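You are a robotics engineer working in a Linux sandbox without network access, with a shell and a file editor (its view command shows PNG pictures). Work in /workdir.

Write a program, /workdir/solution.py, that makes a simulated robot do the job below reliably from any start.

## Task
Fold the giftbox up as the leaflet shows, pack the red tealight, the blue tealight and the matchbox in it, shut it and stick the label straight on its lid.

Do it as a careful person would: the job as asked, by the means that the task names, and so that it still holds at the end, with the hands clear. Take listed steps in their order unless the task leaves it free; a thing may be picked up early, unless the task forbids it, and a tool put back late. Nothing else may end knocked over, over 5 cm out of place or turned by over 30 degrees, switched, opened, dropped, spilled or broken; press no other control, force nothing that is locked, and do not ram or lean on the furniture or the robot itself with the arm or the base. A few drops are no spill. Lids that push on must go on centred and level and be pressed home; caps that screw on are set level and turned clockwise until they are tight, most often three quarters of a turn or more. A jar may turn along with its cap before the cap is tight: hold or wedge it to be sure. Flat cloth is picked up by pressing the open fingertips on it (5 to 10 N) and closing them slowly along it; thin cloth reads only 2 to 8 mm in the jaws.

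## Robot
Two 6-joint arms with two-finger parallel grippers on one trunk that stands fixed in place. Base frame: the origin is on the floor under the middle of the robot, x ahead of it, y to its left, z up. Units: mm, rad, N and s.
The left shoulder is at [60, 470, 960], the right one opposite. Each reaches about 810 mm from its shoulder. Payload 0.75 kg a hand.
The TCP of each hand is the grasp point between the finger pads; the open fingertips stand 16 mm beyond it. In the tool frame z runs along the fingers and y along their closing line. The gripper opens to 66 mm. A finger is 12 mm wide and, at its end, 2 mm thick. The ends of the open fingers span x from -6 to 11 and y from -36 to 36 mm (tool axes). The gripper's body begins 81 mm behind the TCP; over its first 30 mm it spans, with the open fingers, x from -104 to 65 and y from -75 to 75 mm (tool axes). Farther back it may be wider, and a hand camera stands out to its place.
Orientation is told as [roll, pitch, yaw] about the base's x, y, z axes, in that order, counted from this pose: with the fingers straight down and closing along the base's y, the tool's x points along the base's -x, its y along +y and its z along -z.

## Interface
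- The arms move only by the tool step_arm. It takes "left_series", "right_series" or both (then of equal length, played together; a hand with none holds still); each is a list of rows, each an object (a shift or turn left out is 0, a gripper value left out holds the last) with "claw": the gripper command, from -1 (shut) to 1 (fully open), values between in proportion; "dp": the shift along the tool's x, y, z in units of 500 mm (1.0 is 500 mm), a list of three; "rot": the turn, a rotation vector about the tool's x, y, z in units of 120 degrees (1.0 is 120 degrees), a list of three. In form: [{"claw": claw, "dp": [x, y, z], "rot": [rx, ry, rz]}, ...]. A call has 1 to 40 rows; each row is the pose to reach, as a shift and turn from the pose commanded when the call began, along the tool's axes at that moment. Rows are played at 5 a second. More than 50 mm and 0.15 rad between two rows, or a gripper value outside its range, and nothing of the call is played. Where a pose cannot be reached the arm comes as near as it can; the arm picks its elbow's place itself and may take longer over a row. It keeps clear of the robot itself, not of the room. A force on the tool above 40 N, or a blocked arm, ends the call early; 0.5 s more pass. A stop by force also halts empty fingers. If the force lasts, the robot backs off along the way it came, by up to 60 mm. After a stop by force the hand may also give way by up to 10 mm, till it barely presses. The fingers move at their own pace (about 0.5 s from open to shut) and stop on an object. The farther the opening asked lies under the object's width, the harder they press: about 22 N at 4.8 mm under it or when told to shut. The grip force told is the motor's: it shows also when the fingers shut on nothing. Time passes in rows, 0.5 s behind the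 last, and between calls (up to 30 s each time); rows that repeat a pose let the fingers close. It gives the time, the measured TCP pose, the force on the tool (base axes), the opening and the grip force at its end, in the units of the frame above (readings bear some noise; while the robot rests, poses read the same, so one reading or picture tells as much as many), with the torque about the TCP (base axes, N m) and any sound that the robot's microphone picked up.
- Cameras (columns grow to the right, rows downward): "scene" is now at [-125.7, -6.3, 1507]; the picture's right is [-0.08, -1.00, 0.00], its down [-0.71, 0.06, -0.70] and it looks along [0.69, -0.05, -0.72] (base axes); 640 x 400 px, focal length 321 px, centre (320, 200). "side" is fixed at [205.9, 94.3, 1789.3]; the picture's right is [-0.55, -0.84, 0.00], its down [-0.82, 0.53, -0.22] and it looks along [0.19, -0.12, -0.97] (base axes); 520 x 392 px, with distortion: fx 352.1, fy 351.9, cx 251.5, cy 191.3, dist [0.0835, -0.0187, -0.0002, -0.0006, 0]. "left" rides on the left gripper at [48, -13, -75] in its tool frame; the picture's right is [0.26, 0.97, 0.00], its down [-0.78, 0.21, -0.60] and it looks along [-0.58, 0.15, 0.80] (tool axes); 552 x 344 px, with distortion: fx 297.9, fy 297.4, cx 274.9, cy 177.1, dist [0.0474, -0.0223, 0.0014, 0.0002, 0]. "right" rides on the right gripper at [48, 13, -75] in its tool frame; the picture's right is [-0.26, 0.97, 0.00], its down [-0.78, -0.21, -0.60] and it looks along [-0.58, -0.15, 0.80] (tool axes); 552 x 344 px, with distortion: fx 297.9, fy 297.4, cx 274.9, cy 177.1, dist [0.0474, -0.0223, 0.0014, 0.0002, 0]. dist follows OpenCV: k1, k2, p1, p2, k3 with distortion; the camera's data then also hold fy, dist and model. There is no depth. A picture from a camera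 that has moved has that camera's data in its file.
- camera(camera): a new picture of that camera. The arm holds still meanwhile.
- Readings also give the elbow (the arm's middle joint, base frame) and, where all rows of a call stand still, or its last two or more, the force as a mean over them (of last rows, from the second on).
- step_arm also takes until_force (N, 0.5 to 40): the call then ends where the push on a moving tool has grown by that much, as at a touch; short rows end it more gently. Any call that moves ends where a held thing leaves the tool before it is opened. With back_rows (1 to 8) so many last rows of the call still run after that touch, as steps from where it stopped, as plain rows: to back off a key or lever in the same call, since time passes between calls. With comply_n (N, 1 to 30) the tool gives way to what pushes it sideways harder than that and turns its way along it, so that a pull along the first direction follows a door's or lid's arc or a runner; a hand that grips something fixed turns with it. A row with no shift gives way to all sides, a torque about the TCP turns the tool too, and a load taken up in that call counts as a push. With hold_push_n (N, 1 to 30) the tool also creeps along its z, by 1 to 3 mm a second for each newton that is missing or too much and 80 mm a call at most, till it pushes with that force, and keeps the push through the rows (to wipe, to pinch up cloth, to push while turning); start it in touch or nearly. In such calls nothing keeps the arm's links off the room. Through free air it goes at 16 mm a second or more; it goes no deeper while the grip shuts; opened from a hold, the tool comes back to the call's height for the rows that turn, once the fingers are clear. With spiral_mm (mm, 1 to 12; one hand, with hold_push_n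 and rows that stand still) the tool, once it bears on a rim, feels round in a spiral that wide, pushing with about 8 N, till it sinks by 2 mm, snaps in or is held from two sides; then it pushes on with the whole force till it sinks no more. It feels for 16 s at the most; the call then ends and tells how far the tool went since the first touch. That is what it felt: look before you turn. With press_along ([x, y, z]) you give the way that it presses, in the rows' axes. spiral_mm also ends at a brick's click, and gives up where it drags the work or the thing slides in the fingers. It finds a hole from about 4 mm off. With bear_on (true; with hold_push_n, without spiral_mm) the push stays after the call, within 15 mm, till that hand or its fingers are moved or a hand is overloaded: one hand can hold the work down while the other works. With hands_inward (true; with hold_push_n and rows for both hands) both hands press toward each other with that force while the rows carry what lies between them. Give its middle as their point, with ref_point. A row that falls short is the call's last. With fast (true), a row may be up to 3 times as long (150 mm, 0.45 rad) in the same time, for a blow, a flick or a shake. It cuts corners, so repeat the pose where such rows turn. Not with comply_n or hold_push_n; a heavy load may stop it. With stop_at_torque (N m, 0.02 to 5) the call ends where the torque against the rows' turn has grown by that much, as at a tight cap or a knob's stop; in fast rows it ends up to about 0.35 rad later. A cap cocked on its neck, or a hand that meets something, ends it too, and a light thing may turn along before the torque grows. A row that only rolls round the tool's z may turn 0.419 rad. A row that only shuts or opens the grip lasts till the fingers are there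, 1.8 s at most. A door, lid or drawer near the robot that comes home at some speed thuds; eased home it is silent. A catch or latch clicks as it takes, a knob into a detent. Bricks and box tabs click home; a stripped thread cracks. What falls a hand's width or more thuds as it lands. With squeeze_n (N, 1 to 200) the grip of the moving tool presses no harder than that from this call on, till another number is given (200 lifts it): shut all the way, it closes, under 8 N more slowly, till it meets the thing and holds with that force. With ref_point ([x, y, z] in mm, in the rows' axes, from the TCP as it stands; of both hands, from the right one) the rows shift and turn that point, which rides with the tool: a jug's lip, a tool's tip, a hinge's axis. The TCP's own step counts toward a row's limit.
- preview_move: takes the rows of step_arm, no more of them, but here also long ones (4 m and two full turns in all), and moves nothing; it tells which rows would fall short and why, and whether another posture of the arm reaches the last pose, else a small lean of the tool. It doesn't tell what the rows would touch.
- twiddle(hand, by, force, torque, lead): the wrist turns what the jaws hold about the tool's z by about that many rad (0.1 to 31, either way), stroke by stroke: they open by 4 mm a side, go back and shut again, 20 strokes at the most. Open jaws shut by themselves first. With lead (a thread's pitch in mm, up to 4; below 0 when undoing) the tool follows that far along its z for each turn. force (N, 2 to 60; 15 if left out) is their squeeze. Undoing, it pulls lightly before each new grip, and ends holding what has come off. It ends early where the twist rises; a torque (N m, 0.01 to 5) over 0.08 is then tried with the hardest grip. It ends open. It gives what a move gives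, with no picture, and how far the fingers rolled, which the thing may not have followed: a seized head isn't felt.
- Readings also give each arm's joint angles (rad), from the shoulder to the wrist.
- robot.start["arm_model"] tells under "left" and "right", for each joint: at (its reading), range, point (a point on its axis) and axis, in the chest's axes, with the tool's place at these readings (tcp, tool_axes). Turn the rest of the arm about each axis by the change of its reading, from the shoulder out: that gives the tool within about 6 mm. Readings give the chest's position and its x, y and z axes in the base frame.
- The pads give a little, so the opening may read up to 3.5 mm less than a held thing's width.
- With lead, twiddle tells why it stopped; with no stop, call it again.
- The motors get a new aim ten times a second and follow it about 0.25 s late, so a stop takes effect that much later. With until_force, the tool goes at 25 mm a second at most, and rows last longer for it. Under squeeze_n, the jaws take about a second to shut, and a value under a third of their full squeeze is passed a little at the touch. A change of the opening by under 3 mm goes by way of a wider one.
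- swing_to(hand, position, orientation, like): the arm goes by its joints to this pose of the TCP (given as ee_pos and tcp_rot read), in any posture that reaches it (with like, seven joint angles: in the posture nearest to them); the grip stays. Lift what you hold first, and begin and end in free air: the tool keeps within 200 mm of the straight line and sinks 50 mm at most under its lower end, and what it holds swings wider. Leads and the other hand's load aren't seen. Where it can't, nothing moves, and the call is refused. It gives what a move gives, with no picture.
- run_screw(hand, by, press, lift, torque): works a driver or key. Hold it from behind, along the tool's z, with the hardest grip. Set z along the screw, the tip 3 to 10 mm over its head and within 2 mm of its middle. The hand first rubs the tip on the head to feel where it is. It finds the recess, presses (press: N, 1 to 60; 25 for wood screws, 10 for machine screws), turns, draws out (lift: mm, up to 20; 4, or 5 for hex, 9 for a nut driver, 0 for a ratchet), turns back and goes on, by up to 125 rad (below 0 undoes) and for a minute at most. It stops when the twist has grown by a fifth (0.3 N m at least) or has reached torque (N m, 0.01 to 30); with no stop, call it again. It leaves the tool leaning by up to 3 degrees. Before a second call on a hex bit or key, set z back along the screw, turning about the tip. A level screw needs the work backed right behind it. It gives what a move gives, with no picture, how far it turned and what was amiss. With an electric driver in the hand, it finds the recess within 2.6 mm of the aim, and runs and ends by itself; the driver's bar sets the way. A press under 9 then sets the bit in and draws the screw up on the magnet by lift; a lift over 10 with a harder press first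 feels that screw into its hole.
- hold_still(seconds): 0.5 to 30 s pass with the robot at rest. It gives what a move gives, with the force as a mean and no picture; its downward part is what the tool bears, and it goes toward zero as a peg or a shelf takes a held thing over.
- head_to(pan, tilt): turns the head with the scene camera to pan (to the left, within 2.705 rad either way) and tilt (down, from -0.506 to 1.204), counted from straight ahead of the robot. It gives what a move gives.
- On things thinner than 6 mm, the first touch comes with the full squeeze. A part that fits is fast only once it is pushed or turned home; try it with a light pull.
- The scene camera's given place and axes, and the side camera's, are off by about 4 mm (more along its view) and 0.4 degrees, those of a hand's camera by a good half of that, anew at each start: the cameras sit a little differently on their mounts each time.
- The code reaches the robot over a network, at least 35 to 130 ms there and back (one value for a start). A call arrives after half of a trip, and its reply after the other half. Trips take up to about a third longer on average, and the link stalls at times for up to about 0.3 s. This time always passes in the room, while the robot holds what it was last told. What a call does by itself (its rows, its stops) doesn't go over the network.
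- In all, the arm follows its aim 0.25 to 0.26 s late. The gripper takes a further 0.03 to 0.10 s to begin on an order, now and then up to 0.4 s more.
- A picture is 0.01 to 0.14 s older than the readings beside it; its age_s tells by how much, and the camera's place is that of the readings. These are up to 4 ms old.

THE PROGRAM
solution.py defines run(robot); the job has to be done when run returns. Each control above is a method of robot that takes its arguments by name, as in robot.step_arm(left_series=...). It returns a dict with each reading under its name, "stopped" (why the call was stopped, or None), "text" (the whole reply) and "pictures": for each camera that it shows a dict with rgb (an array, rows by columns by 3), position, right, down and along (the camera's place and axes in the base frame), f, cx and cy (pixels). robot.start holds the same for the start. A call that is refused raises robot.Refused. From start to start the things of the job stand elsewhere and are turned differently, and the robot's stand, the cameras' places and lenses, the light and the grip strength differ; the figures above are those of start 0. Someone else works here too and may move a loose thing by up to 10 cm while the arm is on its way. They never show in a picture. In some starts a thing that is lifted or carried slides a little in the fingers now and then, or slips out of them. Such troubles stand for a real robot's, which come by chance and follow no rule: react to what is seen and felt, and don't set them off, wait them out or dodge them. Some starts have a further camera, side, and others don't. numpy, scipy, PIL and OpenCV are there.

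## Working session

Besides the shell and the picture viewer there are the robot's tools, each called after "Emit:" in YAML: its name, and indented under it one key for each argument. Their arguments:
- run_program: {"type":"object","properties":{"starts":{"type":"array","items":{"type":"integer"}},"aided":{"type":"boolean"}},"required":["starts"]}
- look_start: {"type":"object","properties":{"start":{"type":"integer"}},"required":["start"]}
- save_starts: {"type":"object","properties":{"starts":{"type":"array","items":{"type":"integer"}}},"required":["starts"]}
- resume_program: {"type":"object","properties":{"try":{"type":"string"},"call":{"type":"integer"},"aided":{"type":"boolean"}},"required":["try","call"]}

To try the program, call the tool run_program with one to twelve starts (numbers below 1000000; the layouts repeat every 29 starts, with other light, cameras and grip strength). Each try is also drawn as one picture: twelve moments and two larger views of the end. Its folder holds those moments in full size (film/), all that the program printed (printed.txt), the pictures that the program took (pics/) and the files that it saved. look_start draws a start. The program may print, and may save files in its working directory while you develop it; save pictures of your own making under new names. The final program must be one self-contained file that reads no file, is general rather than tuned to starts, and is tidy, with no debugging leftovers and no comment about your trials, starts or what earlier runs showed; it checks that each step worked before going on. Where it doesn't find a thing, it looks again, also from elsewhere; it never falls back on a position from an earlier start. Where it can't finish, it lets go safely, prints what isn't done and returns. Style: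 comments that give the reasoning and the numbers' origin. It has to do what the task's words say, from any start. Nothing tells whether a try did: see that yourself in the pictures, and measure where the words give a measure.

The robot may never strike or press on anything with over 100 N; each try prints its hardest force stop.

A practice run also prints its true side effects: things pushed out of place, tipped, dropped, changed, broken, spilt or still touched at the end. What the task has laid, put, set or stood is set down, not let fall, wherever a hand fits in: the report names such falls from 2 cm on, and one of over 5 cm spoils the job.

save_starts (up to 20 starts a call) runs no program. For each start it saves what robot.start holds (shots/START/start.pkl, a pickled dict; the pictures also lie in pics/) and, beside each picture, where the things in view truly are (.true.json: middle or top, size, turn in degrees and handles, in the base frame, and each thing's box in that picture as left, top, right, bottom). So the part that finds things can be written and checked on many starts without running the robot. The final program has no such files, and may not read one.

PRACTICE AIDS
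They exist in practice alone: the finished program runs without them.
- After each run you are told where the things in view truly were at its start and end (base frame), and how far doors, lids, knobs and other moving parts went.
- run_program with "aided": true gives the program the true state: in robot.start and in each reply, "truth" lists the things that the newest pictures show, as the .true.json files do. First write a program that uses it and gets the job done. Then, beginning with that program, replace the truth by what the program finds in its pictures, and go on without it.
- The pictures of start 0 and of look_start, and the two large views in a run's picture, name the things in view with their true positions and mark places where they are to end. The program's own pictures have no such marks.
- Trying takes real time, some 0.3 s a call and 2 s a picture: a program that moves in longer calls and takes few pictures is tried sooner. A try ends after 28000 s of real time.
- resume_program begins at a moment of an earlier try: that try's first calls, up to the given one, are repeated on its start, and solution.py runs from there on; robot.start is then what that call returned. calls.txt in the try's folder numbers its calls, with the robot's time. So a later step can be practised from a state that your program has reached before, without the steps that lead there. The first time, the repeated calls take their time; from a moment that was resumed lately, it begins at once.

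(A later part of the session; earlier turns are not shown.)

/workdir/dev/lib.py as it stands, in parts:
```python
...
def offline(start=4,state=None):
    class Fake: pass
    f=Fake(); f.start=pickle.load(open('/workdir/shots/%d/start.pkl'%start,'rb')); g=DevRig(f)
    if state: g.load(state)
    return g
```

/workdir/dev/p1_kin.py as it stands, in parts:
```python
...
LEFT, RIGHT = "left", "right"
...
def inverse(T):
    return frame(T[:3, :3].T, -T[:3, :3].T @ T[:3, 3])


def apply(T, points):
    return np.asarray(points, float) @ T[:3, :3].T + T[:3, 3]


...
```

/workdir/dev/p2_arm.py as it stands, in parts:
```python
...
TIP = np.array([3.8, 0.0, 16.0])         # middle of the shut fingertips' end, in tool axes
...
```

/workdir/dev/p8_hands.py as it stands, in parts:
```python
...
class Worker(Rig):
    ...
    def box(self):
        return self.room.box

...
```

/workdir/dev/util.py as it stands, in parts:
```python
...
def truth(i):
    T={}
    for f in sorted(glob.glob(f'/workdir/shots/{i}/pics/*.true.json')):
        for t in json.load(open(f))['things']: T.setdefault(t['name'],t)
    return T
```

Emit:
resume_program:
  try: "041_start13"
  call: 204
  aided: true

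```text
start 13: the program ran to its end; ended at 463 s after 19 calls; force stops 0; side effects: giftbox is still touched; picture: runs/042_start13/film.png
truly, at the start (base frame, mm): giftbox middle [386.0, -19.0, 749.0], turned -90.0 degrees; red tealight middle [321.0, 325.0, 759.0], turned -3.0 degrees; giftbox inside top [390.0, -19.0, 750.0], turned -90.0 degrees; blue tealight middle [585.0, 296.0, 759.0], turned 100.0 degrees; matchbox middle [468.0, 309.0, 756.0], turned -104.0 degrees; label middle [441.0, -324.0, 823.0], turned -90.0 degrees; giftbox front wall middle [317.0, -19.0, 749.0], turned to 0.0 degrees (shut 90.0, open 0.0); giftbox right front ear middle [319.0, -152.0, 749.0], turned to -0.0 degrees (shut 90.0, open 0.0); giftbox right outer wall middle [387.0, -159.0, 749.0], turned to 0.0 degrees (shut 90.0, open 0.0); giftbox left inner wall middle [386.0, 171.0, 749.0], turned to -0.0 degrees (shut 90.0, open 0.0); giftbox right wall top middle [387.0, -185.0, 749.0], turned to -0.0 degrees (shut 90.0, open 0.0); giftbox left wall top middle [386.0, 146.0, 749.0], turned to -0.0 degrees (shut 90.0, open 0.0); giftbox right inner wall middle [387.0, -210.0, 749.0], turned to -0.0 degrees (shut 90.0, open 0.0); giftbox left outer wall middle [386.0, 120.0, 749.0], turned to 0.0 degrees (shut 90.0, open 0.0); giftbox back wall middle [456.0, -19.0, 749.0], turned to -0.0 degrees (shut 90.0, open 0.0); giftbox right back ear middle [454.0, -152.0, 749.0], turned to 0.0 degrees (shut 90.0, open 0.0)
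truly, at the end (base frame, mm): giftbox middle [395.0, 40.0, 749.0], turned -91.0 degrees; red tealight middle [322.0, 325.0, 759.0], turned -3.0 degrees; giftbox inside top [399.0, 40.0, 750.0], turned -91.0 degrees; blue tealight middle [586.0, 296.0, 759.0], turned 100.0 degrees; matchbox middle [469.0, 309.0, 756.0], turned -104.0 degrees; label middle [442.0, -324.0, 823.0], turned -90.0 degrees; giftbox left front ear middle [364.0, 152.0, 775.0], turned to 93.2 degrees (shut 90.0, open 0.0); giftbox left back ear middle [429.0, 153.0, 775.0], turned to 88.1 degrees (shut 90.0, open 0.0); giftbox left outer wall middle [396.0, 179.0, 749.0], turned to 0.0 degrees (shut 90.0, open 0.0); giftbox right front ear middle [358.0, -62.0, 774.0], turned to 126.7 degrees (shut 90.0, open 0.0); giftbox left wall top middle [396.0, 205.0, 749.0], turned to 0.8 degrees (shut 90.0, open 0.0); giftbox front wall middle [343.0, 40.0, 772.0], turned to 77.0 degrees (shut 90.0, open 0.0); giftbox right inner wall middle [393.0, -91.0, 766.0], turned to 7.0 degrees (shut 90.0, open 0.0); giftbox back wall middle [447.0, 39.0, 772.0], turned to 75.2 degrees (shut 90.0, open 0.0); giftbox right wall top middle [393.0, -116.0, 769.0], turned to 154.8 degrees (shut 90.0, open 0.0); giftbox right outer wall middle [393.0, -97.0, 759.0], turned to 25.2 degrees (shut 90.0, open 0.0)
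truly, parts that move: giftbox front wall turns from 90 (shut) to 0 (open) degrees: 0 at the start, 0 to 78.1 on the way, 77 at the end; giftbox right front ear turns from 90 (shut) to 0 (open) degrees: -0 at the start, -0.8 to 166.6 on the way, 126.7 at the end; giftbox right outer wall turns from 90 (shut) to 0 (open) degrees: 0 at the start, 0 to 109.5 on the way, 25.2 at the end; giftbox left inner wall turns from 90 (shut) to 0 (open) degrees: -0 at the start, -0 to 40.1 on the way, 40.1 at the end; giftbox right wall top turns from 90 (shut) to 0 (open) degrees: -0 at the start, -0.8 to 157.8 on the way, 154.8 at the end; giftbox left wall top turns from 90 (shut) to 0 (open) degrees: -0 at the start, -0 to 0.9 on the way, 0.8 at the end; giftbox right inner wall turns from 90 (shut) to 0 (open) degrees: -0 at the start, -11.4 to 20.3 on the way, 7 at the end; giftbox left outer wall turns from 90 (shut) to 0 (open) degrees: 0 at the start, 0 to 0.1 on the way, 0 at the end
205 back t438 r[130.4   5.6  77.5] e[-1.9  2.3  2.4] F[-4  4 -2] o30  | Rbear 82, Rfear 87, Rin 1.6, Rout 60, Rwall top 26, box [394  40 749] -91 t0
206 off t439 r[142.5   4.3 121.4] e[-1.8  1.   1.4] F[ 0  1 -2] o30  | Rin 1.5, Rwall top 26, b 67, box [394  40 749] -91 t0, f 70
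SAVED state 209
210 push t450 r[98.   3.7 55.6] e[-4.1  0.   4.4] F[ 4 -3  4] o38  | Rbear 100, Rfear 105, Rin 14, Rout 74, Rwall top 88, box [394  40 749] -91 t0
211 down 100 t452 r[95.8  3.9 53.1] e[-5.4  0.2  7.5] F[ 3 -3  9] o36  | Rbear 105, Rfear 111, Rin 20, Rout 76, Rwall top 83, box [394  40 749] -91 t0
212 down 110 t453 r[94.2  4.2 52.5] e[-7.5  0.5 11.6] F[ 0 -2 13] o34  | Rbear 113, Rfear 119, Rin 10, Rout 80, Rwall top 90, box [394  40 749] -91 t0
213 down 130 t455 r[90.   4.1 51.8] e[-13.9   0.4  19.5] F[-1 -4 17] o30  | Rbear 132, Rfear 139, Rin 1.9, Rout 88, Rwall top 95, box [395  40 749] -91 t0
214 down 150 t456 r[86.8  3.9 49.6] e[-20.8   0.2  23.8] F[-6 -2 19] o22  | Rbear 156, Rfear 157, Rin -0.6, Rout 97, Rwall top 98, box [395  40 749] -91 t0
215 down 160 t456 r[86.9  4.1 47.5] e[-22.9   0.4  24. ] F[-9 -1 18] o17  | Rbear 162, Rfear 163, Rin -8.7, Rout 100, Rwall top 106, box [395  40 749] -91 t0
216 down 170 t458 r[87.9  4.2 46.6] e[-24.2   0.5  24.5] F[-9  0 19] o12  | Rbear 166, Rfear 167, Rin -11, Rout 102, Rwall top 109, box [395  40 749] -91 t0
217 down 180 t459 r[115.9   4.7  20.6] e[ 1.4  0.9 -0.9] F[-2  1  2] o9  | Rbear 136, Rfear 137, Rin 9, Rout 36, Rwall top 158, box [395  40 749] -91 t0
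218 squeeze t460 r[113.2   3.7  20.3] e[-0.3 -0.  -1.2] F[ 5 -3  2] o0  | Rbear 135, Rfear 136, Rin 7.5, Rout 34, Rwall top 156, box [395  40 749] -91 t0
SAVED state 219
220 open t462 r[112.3   3.6  20.4] e[-1.2 -0.1 -1.1] F[-4  2 -2] o20  | Rbear 125, Rfear 129, Rin 7.5, Rout 24, Rwall top 157, box [395  40 749] -91 t0
221 up t463 r[113.4 -21.7  92.2] e[-0.1 -0.4  0.7] F[-6  3 -2] o20  | Rfear 127, Rin 7.0, Rout 25, Rwall top 155, b 75, box [395  40 749] -91 t0, f 77
SAVED state 223
```

```bash
cd /workdir/dev; ls ../runs/042_start13/film; cat > t.py <<'E'
from lib import *
g=offline(13,'/workdir/runs/042_start13/state_209.pkl')
for k in('Rout','Rwall top','Rin','f','b','Rfear','Rbear'): print(k,g.truth[k]['now'],g.truth[k]['n'],g.truth[k]['centre'])
print(g.box.angles); a=g.arms[RIGHT]; print(apply(inverse(g.box.frame)@a.pose,TIP),apply(inverse(g.box.frame)@a.goal,TIP))
E
python3 t.py
```

```text
00_338s.png
01_357s.png
02_357s.png
03_377s.png
04_403s.png
05_425s.png
06_425s.png
07_435s.png
08_459s.png
09_463s.png
10_463s.png
11_463s.png
Rout 25.5 209 [393.0, -97.0, 759.0]
Rwall top 60.7 209 [392.0, -119.0, 772.0]
Rin 11.8 209 [392.0, -116.0, 797.0]
f 69.9 209 [340.0, 41.0, 771.0]
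b 67.1 207 [450.0, 39.0, 771.0]
Rfear 87.0 209 [358.0, -74.0, 776.0]
Rbear 81.6 209 [430.0, -77.0, 776.0]
{'floor': np.float64(0.0), 'front': np.float64(69.9), 'back': np.float64(67.1), 'lid': np.float64(0.0), 'tuck': np.float64(0.0), ('outer', -1): np.float64(0.0), ('top', -1): np.float64(0.9), ('inner', -1): np.float64(40.1), ('front ear', -1): np.float64(93.2), ('back ear', -1): np.float64(88.2), ('wing', -1): np.float64(2.6), ('outer', 1): np.float64(59.8), ('top', 1): np.float64(25.5), ('inner', 1): np.float64(1.5), ('front ear', 1): np.float64(87.0), ('back ear', 1): np.float64(81.6), ('wing', 1): np.float64(0.5)}
[174.   -2.4  67.2] [174.7  -1.8  67.5]
```

```bash
cd /workdir; ls dev; wc -l dev/*.py
```

```text
base0.py
cal4.pkl
cal4.py
design.py
devlib.py
e1.py
e10.py
e11.py
e12.py
e13.py
e14.py
e15.py
e16.py
e17.py
e18.py
e19.py
e2.py
e20.py
e21.py
e22.py
e23.py
e24.py
e25.py
e26.py
e27.py
e28.py
e29.py
e3.py
e30.py
e31.py
e32.py
e4.py
e5.py
e6.py
e7.py
e8.py
e9.py
f0.pkl
fit0.py
fit1.py
hull.py
idk.py
idn.py
lay.py
lib.py
mk.sh
o1.txt
o2.txt
p1_kin.py
p2_arm.py
p3_rig.py
p4_shapes.py
p5_strokes.py
p6_sight.py
p7_room.py
p8_hands.py
plan.py
rect.py
t.py
t2.py
util.py
    62 dev/base0.py
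    32 dev/cal4.py
    86 dev/design.py
   193 dev/devlib.py
    32 dev/e1.py
    17 dev/e10.py
    21 dev/e11.py
    23 dev/e12.py
    28 dev/e13.py
    16 dev/e14.py
    23 dev/e15.py
    39 dev/e16.py
    40 dev/e17.py
    30 dev/e18.py
    30 dev/e19.py
    28 dev/e2.py
    17 dev/e20.py
    26 dev/e21.py
    14 dev/e22.py
    14 dev/e23.py
    39 dev/e24.py
    17 dev/e25.py
    26 dev/e26.py
    25 dev/e27.py
    27 dev/e28.py
    22 dev/e29.py
    15 dev/e3.py
    15 dev/e30.py
    17 dev/e31.py
    21 dev/e32.py
    16 dev/e4.py
    21 dev/e5.py
    18 dev/e6.py
    21 dev/e7.py
    21 dev/e8.py
    18 dev/e9.py
    74 dev/fit0.py
    41 dev/fit1.py
    17 dev/hull.py
    31 dev/idk.py
    19 dev/idn.py
    10 dev/lay.py
    38 dev/lib.py
   125 dev/p1_kin.py
    90 dev/p2_arm.py
   115 dev/p3_rig.py
   110 dev/p4_shapes.py
    57 dev/p5_strokes.py
   270 dev/p6_sight.py
   117 dev/p7_room.py
    97 dev/p8_hands.py
   116 dev/plan.py
    13 dev/rect.py
     4 dev/t.py
     3 dev/t2.py
    15 dev/util.py
  2472 total
```

```bash
cd /workdir/dev; cat p1_kin.py p2_arm.py p3_rig.py
```

```text
import cv2
import numpy as np
from scipy import ndimage
from scipy.spatial import ConvexHull
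from scipy.spatial.transform import Rotation

DEG = np.pi / 180
LEFT, RIGHT = "left", "right"
HANDS = (LEFT, RIGHT)


# ---------------------------------------------------------------- rigid motions

def turn(v):
    """Rotation matrix of a rotation vector."""
    return cv2.Rodrigues(np.asarray(v, float))[0]


def turn_of(R):
    """Rotation vector of a rotation matrix."""
    return Rotation.from_matrix(R).as_rotvec()


def rx(a):
    c, s = np.cos(a), np.sin(a)
    return np.array([[1, 0, 0], [0, c, -s], [0, s, c]])


def ry(a):
    c, s = np.cos(a), np.sin(a)
    return np.array([[c, 0, s], [0, 1, 0], [-s, 0, c]])


def rz(a):
    c, s = np.cos(a), np.sin(a)
    return np.array([[c, -s, 0], [s, c, 0], [0, 0, 1]])


def frame(R=None, p=(0, 0, 0)):
    """4 x 4 pose from axes and origin."""
    T = np.eye(4)
    if R is not None:
        T[:3, :3] = R
    T[:3, 3] = p
    return T


def inverse(T):
    return frame(T[:3, :3].T, -T[:3, :3].T @ T[:3, 3])


def apply(T, points):
    return np.asarray(points, float) @ T[:3, :3].T + T[:3, 3]


def shifted(T, d):
    return frame(T[:3, :3], T[:3, 3] + d)


def unit(v):
    v = np.asarray(v, float)
    return v / np.linalg.norm(v)


# ---------------------------------------------------------------- the arms' geometry
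# Link lengths and joint directions are those of robot.start["arm_model"].

DOWN = np.diag([-1.0, 1.0, -1.0])        # tool axes at roll = pitch = yaw = 0
FLANGE = np.array([[0, 0, 1.0], [0, 1, 0], [-1, 0, 0]])
MIRROR = {LEFT: -1, RIGHT: 1}            # the left arm counts joints 1, 4 and 6 the other way
UPPER_ARM = np.array([60.0, 0, 300])
FOREARM, WRIST_TO_TCP = 300.0, 199.7
JOINT_MIN = np.array([-3.05, -1.81, 0.04, -3.05, -1.83, -3.05])
JOINT_MAX = np.array([3.05, 1.22, 3.10, 3.05, 2.19, 3.05])


def shoulder(hand):
    return np.array([60.0, -470.0 * MIRROR[hand], 960.0])


def links(hand, q):
    """Elbow, wrist, the six joint axes and the tool's axes at the joint angles q."""
    s = MIRROR[hand]
    R = rz(s * q[0]) @ ry(q[1])
    elbow = shoulder(hand) + R @ UPPER_ARM
    R = R @ ry(q[2] - np.pi / 2)
    wrist = elbow + FOREARM * R[:, 0]
    axes = [np.array([0, 0, s]), R[:, 1], R[:, 1], s * R[:, 0]]
    R = R @ rx(s * q[3]) @ ry(q[4])
    axes += [R[:, 1], s * R[:, 0]]
    return elbow, wrist, np.array(axes), R @ rx(s * q[5]) @ FLANGE


def forward(hand, q):
    _, wrist, _, R = links(hand, q)
    return frame(R, wrist + WRIST_TO_TCP * R[:, 2])


def joints_for(hand, T):
    """Joint angles (elbow up, wrist bent down) for a tool pose; stretched out if it is too far."""
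    s = MIRROR[hand]
    w = T[:3, 3] - WRIST_TO_TCP * T[:3, 2] - shoulder(hand)
    heading, r = np.arctan2(w[1], w[0]), np.hypot(w[0], w[1])
    d, upper = np.hypot(r, w[2]), np.linalg.norm(UPPER_ARM)
    rise = np.arctan2(w[2], r) + np.arccos(min(1, (upper ** 2 + d ** 2 - FOREARM ** 2) / (2 * upper * d)))
    q2 = np.pi / 2 - rise - np.arctan2(UPPER_ARM[0], UPPER_ARM[2])
    slope = np.arctan2(w[2] - upper * np.sin(rise), r - upper * np.cos(rise))
    M = (rz(heading) @ ry(-slope)).T @ T[:3, :3] @ FLANGE.T
    return np.array([s * heading, q2, np.pi / 2 - slope - q2, s * np.arctan2(M[1, 0], -M[2, 0]),
                     np.arccos(np.clip(M[0, 0], -1, 1)), s * np.arctan2(M[0, 1], M[0, 2])])


def gravity_torque(hand, q):
    """Torque (N m) of the arm's own weight at each joint, from rough link masses (kg)."""
    elbow, wrist, axes, R = links(hand, q)
    base = shoulder(hand)
    masses = np.array([0.8, 0.32, 0.41, 0.12, 0.6])
    centres = np.array([base + 0.7 * (elbow - base), elbow + 0.35 * (wrist - elbow),
                        elbow + 0.87 * (wrist - elbow), wrist + 45 * R[:, 2],
                        wrist + 105 * R[:, 2] - 12 * R[:, 0]])
    torque = np.zeros(6)
    for j, pivot in ((1, base), (2, elbow), (3, wrist), (4, wrist), (5, wrist)):
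        lever = masses[j - 1:] @ (centres[j - 1:] - pivot)
        torque[j] = 9.81e-3 * (lever[0] * axes[j, 1] - lever[1] * axes[j, 0])
    return torque


# ---------------------------------------------------------------- true poses and motion

TIP = np.array([3.8, 0.0, 16.0])         # middle of the shut fingertips' end, in tool axes


class Arm:
    """One arm: where it truly is, and what to command so that it truly gets somewhere.

    `error` says how the real arm differs from its readings: six joint zeros (rad), the shift
    (mm) and tilt (rad) of its foot, and the turn and shift of the camera on its mount.
    SPREAD is the size to expect of each.
    The motors lag their command by a sag under gravity and by a band of friction against the
    way they last moved; both are added to the command, and trimmed from what is read.
    """

    SPREAD = np.r_[[3 * DEG] * 6, [10] * 3, [0.4 * DEG] * 2, [0.25 * DEG] * 3, 1.5, 1.5, 3.5]
    SAG = np.array([0, 0.15, 0.14, 0.6, 0.2, 0]) * DEG          # per N m
    GIVE = np.array([0.5, 0.15, 0.15, 0.65, 0.2, 1.5]) * DEG   # per N m of a load on the tool
    BAND = np.array([0.29, 0.72, 0.52, 0.21, 0.16, 0.36]) * DEG
    REVERSAL = 0.08 * DEG                # travel over which the friction is taken to turn round

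    def __init__(self, hand):
        self.hand = hand
        self.error = np.zeros(len(self.SPREAD))
        self.mount = None                # the camera's nominal pose in tool axes
        self.band = self.BAND.copy()
        self.trim = np.zeros(6)
        self.drag = np.zeros(6)          # -1 to 1: which way each joint was last driven
        self.q = self.read = self.command = self.goal = None
        self.adrift = True               # the commanded pose is known only roughly
        self.opening, self.claw = 66.0, 1.0
        self.force, self.push = np.zeros(3), np.zeros(3)

    def take(self, reply):
        axes = Rotation.from_euler("xyz", reply[self.hand + "_tcp_rot"]).as_matrix() @ DOWN
        self.read = frame(axes, reply[self.hand + "_ee_pos"])
        self.q = joints_for(self.hand, self.read)
        self.opening = reply[self.hand + "_opening"]
        self.force = np.array(reply.get(self.hand + "_mean force", reply[self.hand + "_contact_force"]))

    @property
    def foot(self):
        R, base = turn([*self.error[9:11], 0]), shoulder(self.hand)
        return frame(R, base - R @ base + self.error[6:9])

    def pose_at(self, q):
        return self.foot @ forward(self.hand, q + self.error[:6])

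    @property
    def pose(self):
        return self.pose_at(self.q)

    def camera_at(self, q):
        return self.pose_at(q) @ self.mount @ frame(turn(self.error[11:14]), self.error[14:17])

    def reading_for(self, T):
        """The joint readings at which the tool truly has the pose T."""
        return joints_for(self.hand, inverse(self.foot) @ T) - self.error[:6]

    def command_for(self, q, push=(0, 0, 0)):
        """The pose to command so that the joints read q while the fingertips push with `push` (N)."""
        elbow, wrist, axes, R = links(self.hand, q)
        levers = wrist + (WRIST_TO_TCP + TIP[2]) * R[:, 2] - np.array([shoulder(self.hand)] * 2 + [elbow] + [wrist] * 3)
        torque = np.cross(axes, levers) @ np.asarray(push, float) / 1000
        return forward(self.hand, q - self.SAG * gravity_torque(self.hand, q) + self.GIVE * torque
                       + self.trim + self.band * self.drag)

    def commands(self, path):
        """The commands that take the tool through a path of (true pose, claw, push)."""
        commands, before = [], self.q
        for T, _, push in path:
            q = self.reading_for(T)
            self.drag = np.clip(self.drag + (q - before) / self.REVERSAL, -1, 1)
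            before = q
            commands.append(self.command_for(q, push))
        return commands

    def row(self, command, claw):
        step = inverse(self.command) @ command
        return {"dp": (step[:3, 3] / 500).tolist(), "rot": (turn_of(step[:3, :3]) / (120 * DEG)).tolist(),
                "claw": float(claw)}

    def learn(self, moved):
        """After a move through free air, put part of what is left over into trim and band."""
        miss = np.clip(self.reading_for(self.goal) - self.q, -0.6 * DEG, 0.6 * DEG)
        sure = (np.abs(moved) > 0.3 * DEG) & (np.abs(self.drag) > 0.99) & (moved * self.drag > 0)
        self.trim += 0.3 * miss * sure
        self.band = np.clip(self.band + 0.1 * miss * self.drag * sure, 0.5 * self.BAND, 1.5 * self.BAND)


def rows_between(A, B, speed, most=0.12):
    """Rows needed from A to B. A row lasts 0.2 s; a turn counts like the way of the wrist, 200 mm away."""
    way = np.linalg.norm(apply(B, TIP) - apply(A, TIP))
    angle = np.linalg.norm(turn_of(A[:3, :3].T @ B[:3, :3]))
    return max(1, int(np.ceil(max(max(way, 200 * angle) / (0.2 * speed), angle / most) - 1e-6)))


def blend(A, B, share):
    """The pose that far from A to B, with the fingertips on a straight line."""
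    R = A[:3, :3] @ turn(share * turn_of(A[:3, :3].T @ B[:3, :3]))
    return frame(R, (1 - share) * apply(A, TIP) + share * apply(B, TIP) - R @ TIP)


class Rig:
    """The robot, moved by true tool poses."""

    def __init__(self, robot):
        self.robot = robot
        self.arms = {hand: Arm(hand) for hand in HANDS}
        self.heard = ""
        self.take(robot.start)
        for arm in self.arms.values():
            arm.command, arm.goal = arm.read, arm.pose
            arm.mount = camera_mount(arm.hand, robot.start)

    def take(self, reply):
        self.reply = reply
        self.heard += reply["text"]
        for arm in self.arms.values():
            arm.take(reply)

    def call(self, name, **arguments):
        reply = getattr(self.robot, name)(**arguments)
        if "left_ee_pos" in reply:
            self.take(reply)
        return reply

    def swing(self, hand, T):
        """Go by the joints to T. Afterwards the commanded pose is known exactly."""
        arm = self.arms[hand]
        q = arm.reading_for(T)
        arm.drag = np.sign(q - arm.q)
        command = arm.command_for(q)
        self.call("swing_to", hand=hand, position=command[:3, 3].tolist(), like=np.insert(q, 2, 0).tolist(),
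                  orientation=Rotation.from_matrix(command[:3, :3] @ DOWN).as_euler("xyz").tolist())
        arm.command, arm.goal, arm.push, arm.adrift = command, T, np.zeros(3), False

    def play(self, paths, free=False, **options):
        """Play paths of (pose, claw, push) for one hand or both. Returns why it stopped early, or None."""
        arms, length = [self.arms[hand] for hand in paths], max(len(path) for path in paths.values())
        paths = [path + [path[-1]] * (length - len(path)) for path in paths.values()]
        before, rows = [arm.q for arm in arms], [[(arm.command, arm.claw) for arm in arms]]
        for commands, keys in zip(zip(*[arm.commands(path) for arm, path in zip(arms, paths)]), zip(*paths)):
            last = rows[-1]
            parts = max(rows_between(A, B, 230, 0.14) for (A, _), B in zip(last, commands))
            rows += [[(blend(A, B, (k + 1) / parts), key[1]) for (A, _), B, key in zip(last, commands, keys)]
                     for k in range(parts)]
        for chunk in np.array_split(np.arange(1, len(rows)), (len(rows) + 38) // 40):
            reply = self.call("step_arm", **options, **{arm.hand + "_series": [arm.row(*rows[k][n]) for k in chunk]
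                                                        for n, arm in enumerate(arms)})
            for arm, (command, claw) in zip(arms, rows[chunk[-1]]):
                arm.command, arm.claw = command, claw
            stopped = reply["stopped"] or ("out of reach" if "out of reach" in reply["text"] else None)
            if stopped:
                for arm in arms:
                    # The command now lies somewhere in the friction band round the place reached.
                    arm.drag, arm.push = np.zeros(6), np.zeros(3)
                    arm.command, arm.goal, arm.adrift = arm.command_for(arm.q), arm.pose, True
                return stopped
        for arm, path, q in zip(arms, paths, before):
            arm.goal, _, arm.push = path[-1]
            if free:
                arm.learn(arm.q - q)
        return None

    def move(self, keys, speed=150, free=False, **options):
        """keys: for each hand that moves, its keys. Both hands pass their n-th keys together.

        A key is a pose, (pose, claw) or (pose, claw, push); a claw of None stays as it is.
        """
        paths = {hand: [] for hand in keys}
        state = {hand: (self.arms[hand].goal, self.arms[hand].claw, self.arms[hand].push) for hand in keys}
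        for n in range(max(len(k) for k in keys.values())):
            legs = {}
            for hand, its in keys.items():
                key = its[min(n, len(its) - 1)]
                B, claw, push = ((key if isinstance(key, tuple) else (key,)) + (None, None))[:3]
                legs[hand] = (B, state[hand][1] if claw is None else claw, np.zeros(3) if push is None else push)
            count = max(rows_between(state[hand][0], legs[hand][0], speed) for hand in keys)
            for hand, (B, to, harder) in legs.items():
                A, claw, push = state[hand]
                paths[hand] += [(blend(A, B, t), claw + (to - claw) * t, push + (harder - push) * t)
                                for t in np.arange(1, count + 1) / count]
            state = legs
        return self.play(paths, free, **options)

    def miss(self, hand):
        arm = self.arms[hand]
        return apply(arm.goal, TIP) - apply(arm.pose, TIP)

    def settle(self, hands, within=1.0, tries=3):
        """In free air: nudge until the fingertips are within so many mm of their goal."""
        for _ in range(tries):
            late = [hand for hand in hands if np.linalg.norm(self.miss(hand)) > within]
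            if not late:
                return
            for hand in late:
                arm = self.arms[hand]
                gap = arm.reading_for(arm.goal) - arm.q
                # A joint that stuck although it was driven that way needs a little more.
                arm.trim += 0.6 * np.clip(gap, -0.5 * DEG, 0.5 * DEG) * (gap * arm.drag > 0)
                arm.drag = np.zeros(6)
            self.play({hand: [(self.arms[hand].goal, self.arms[hand].claw, np.zeros(3))] * 2 for hand in late})
```

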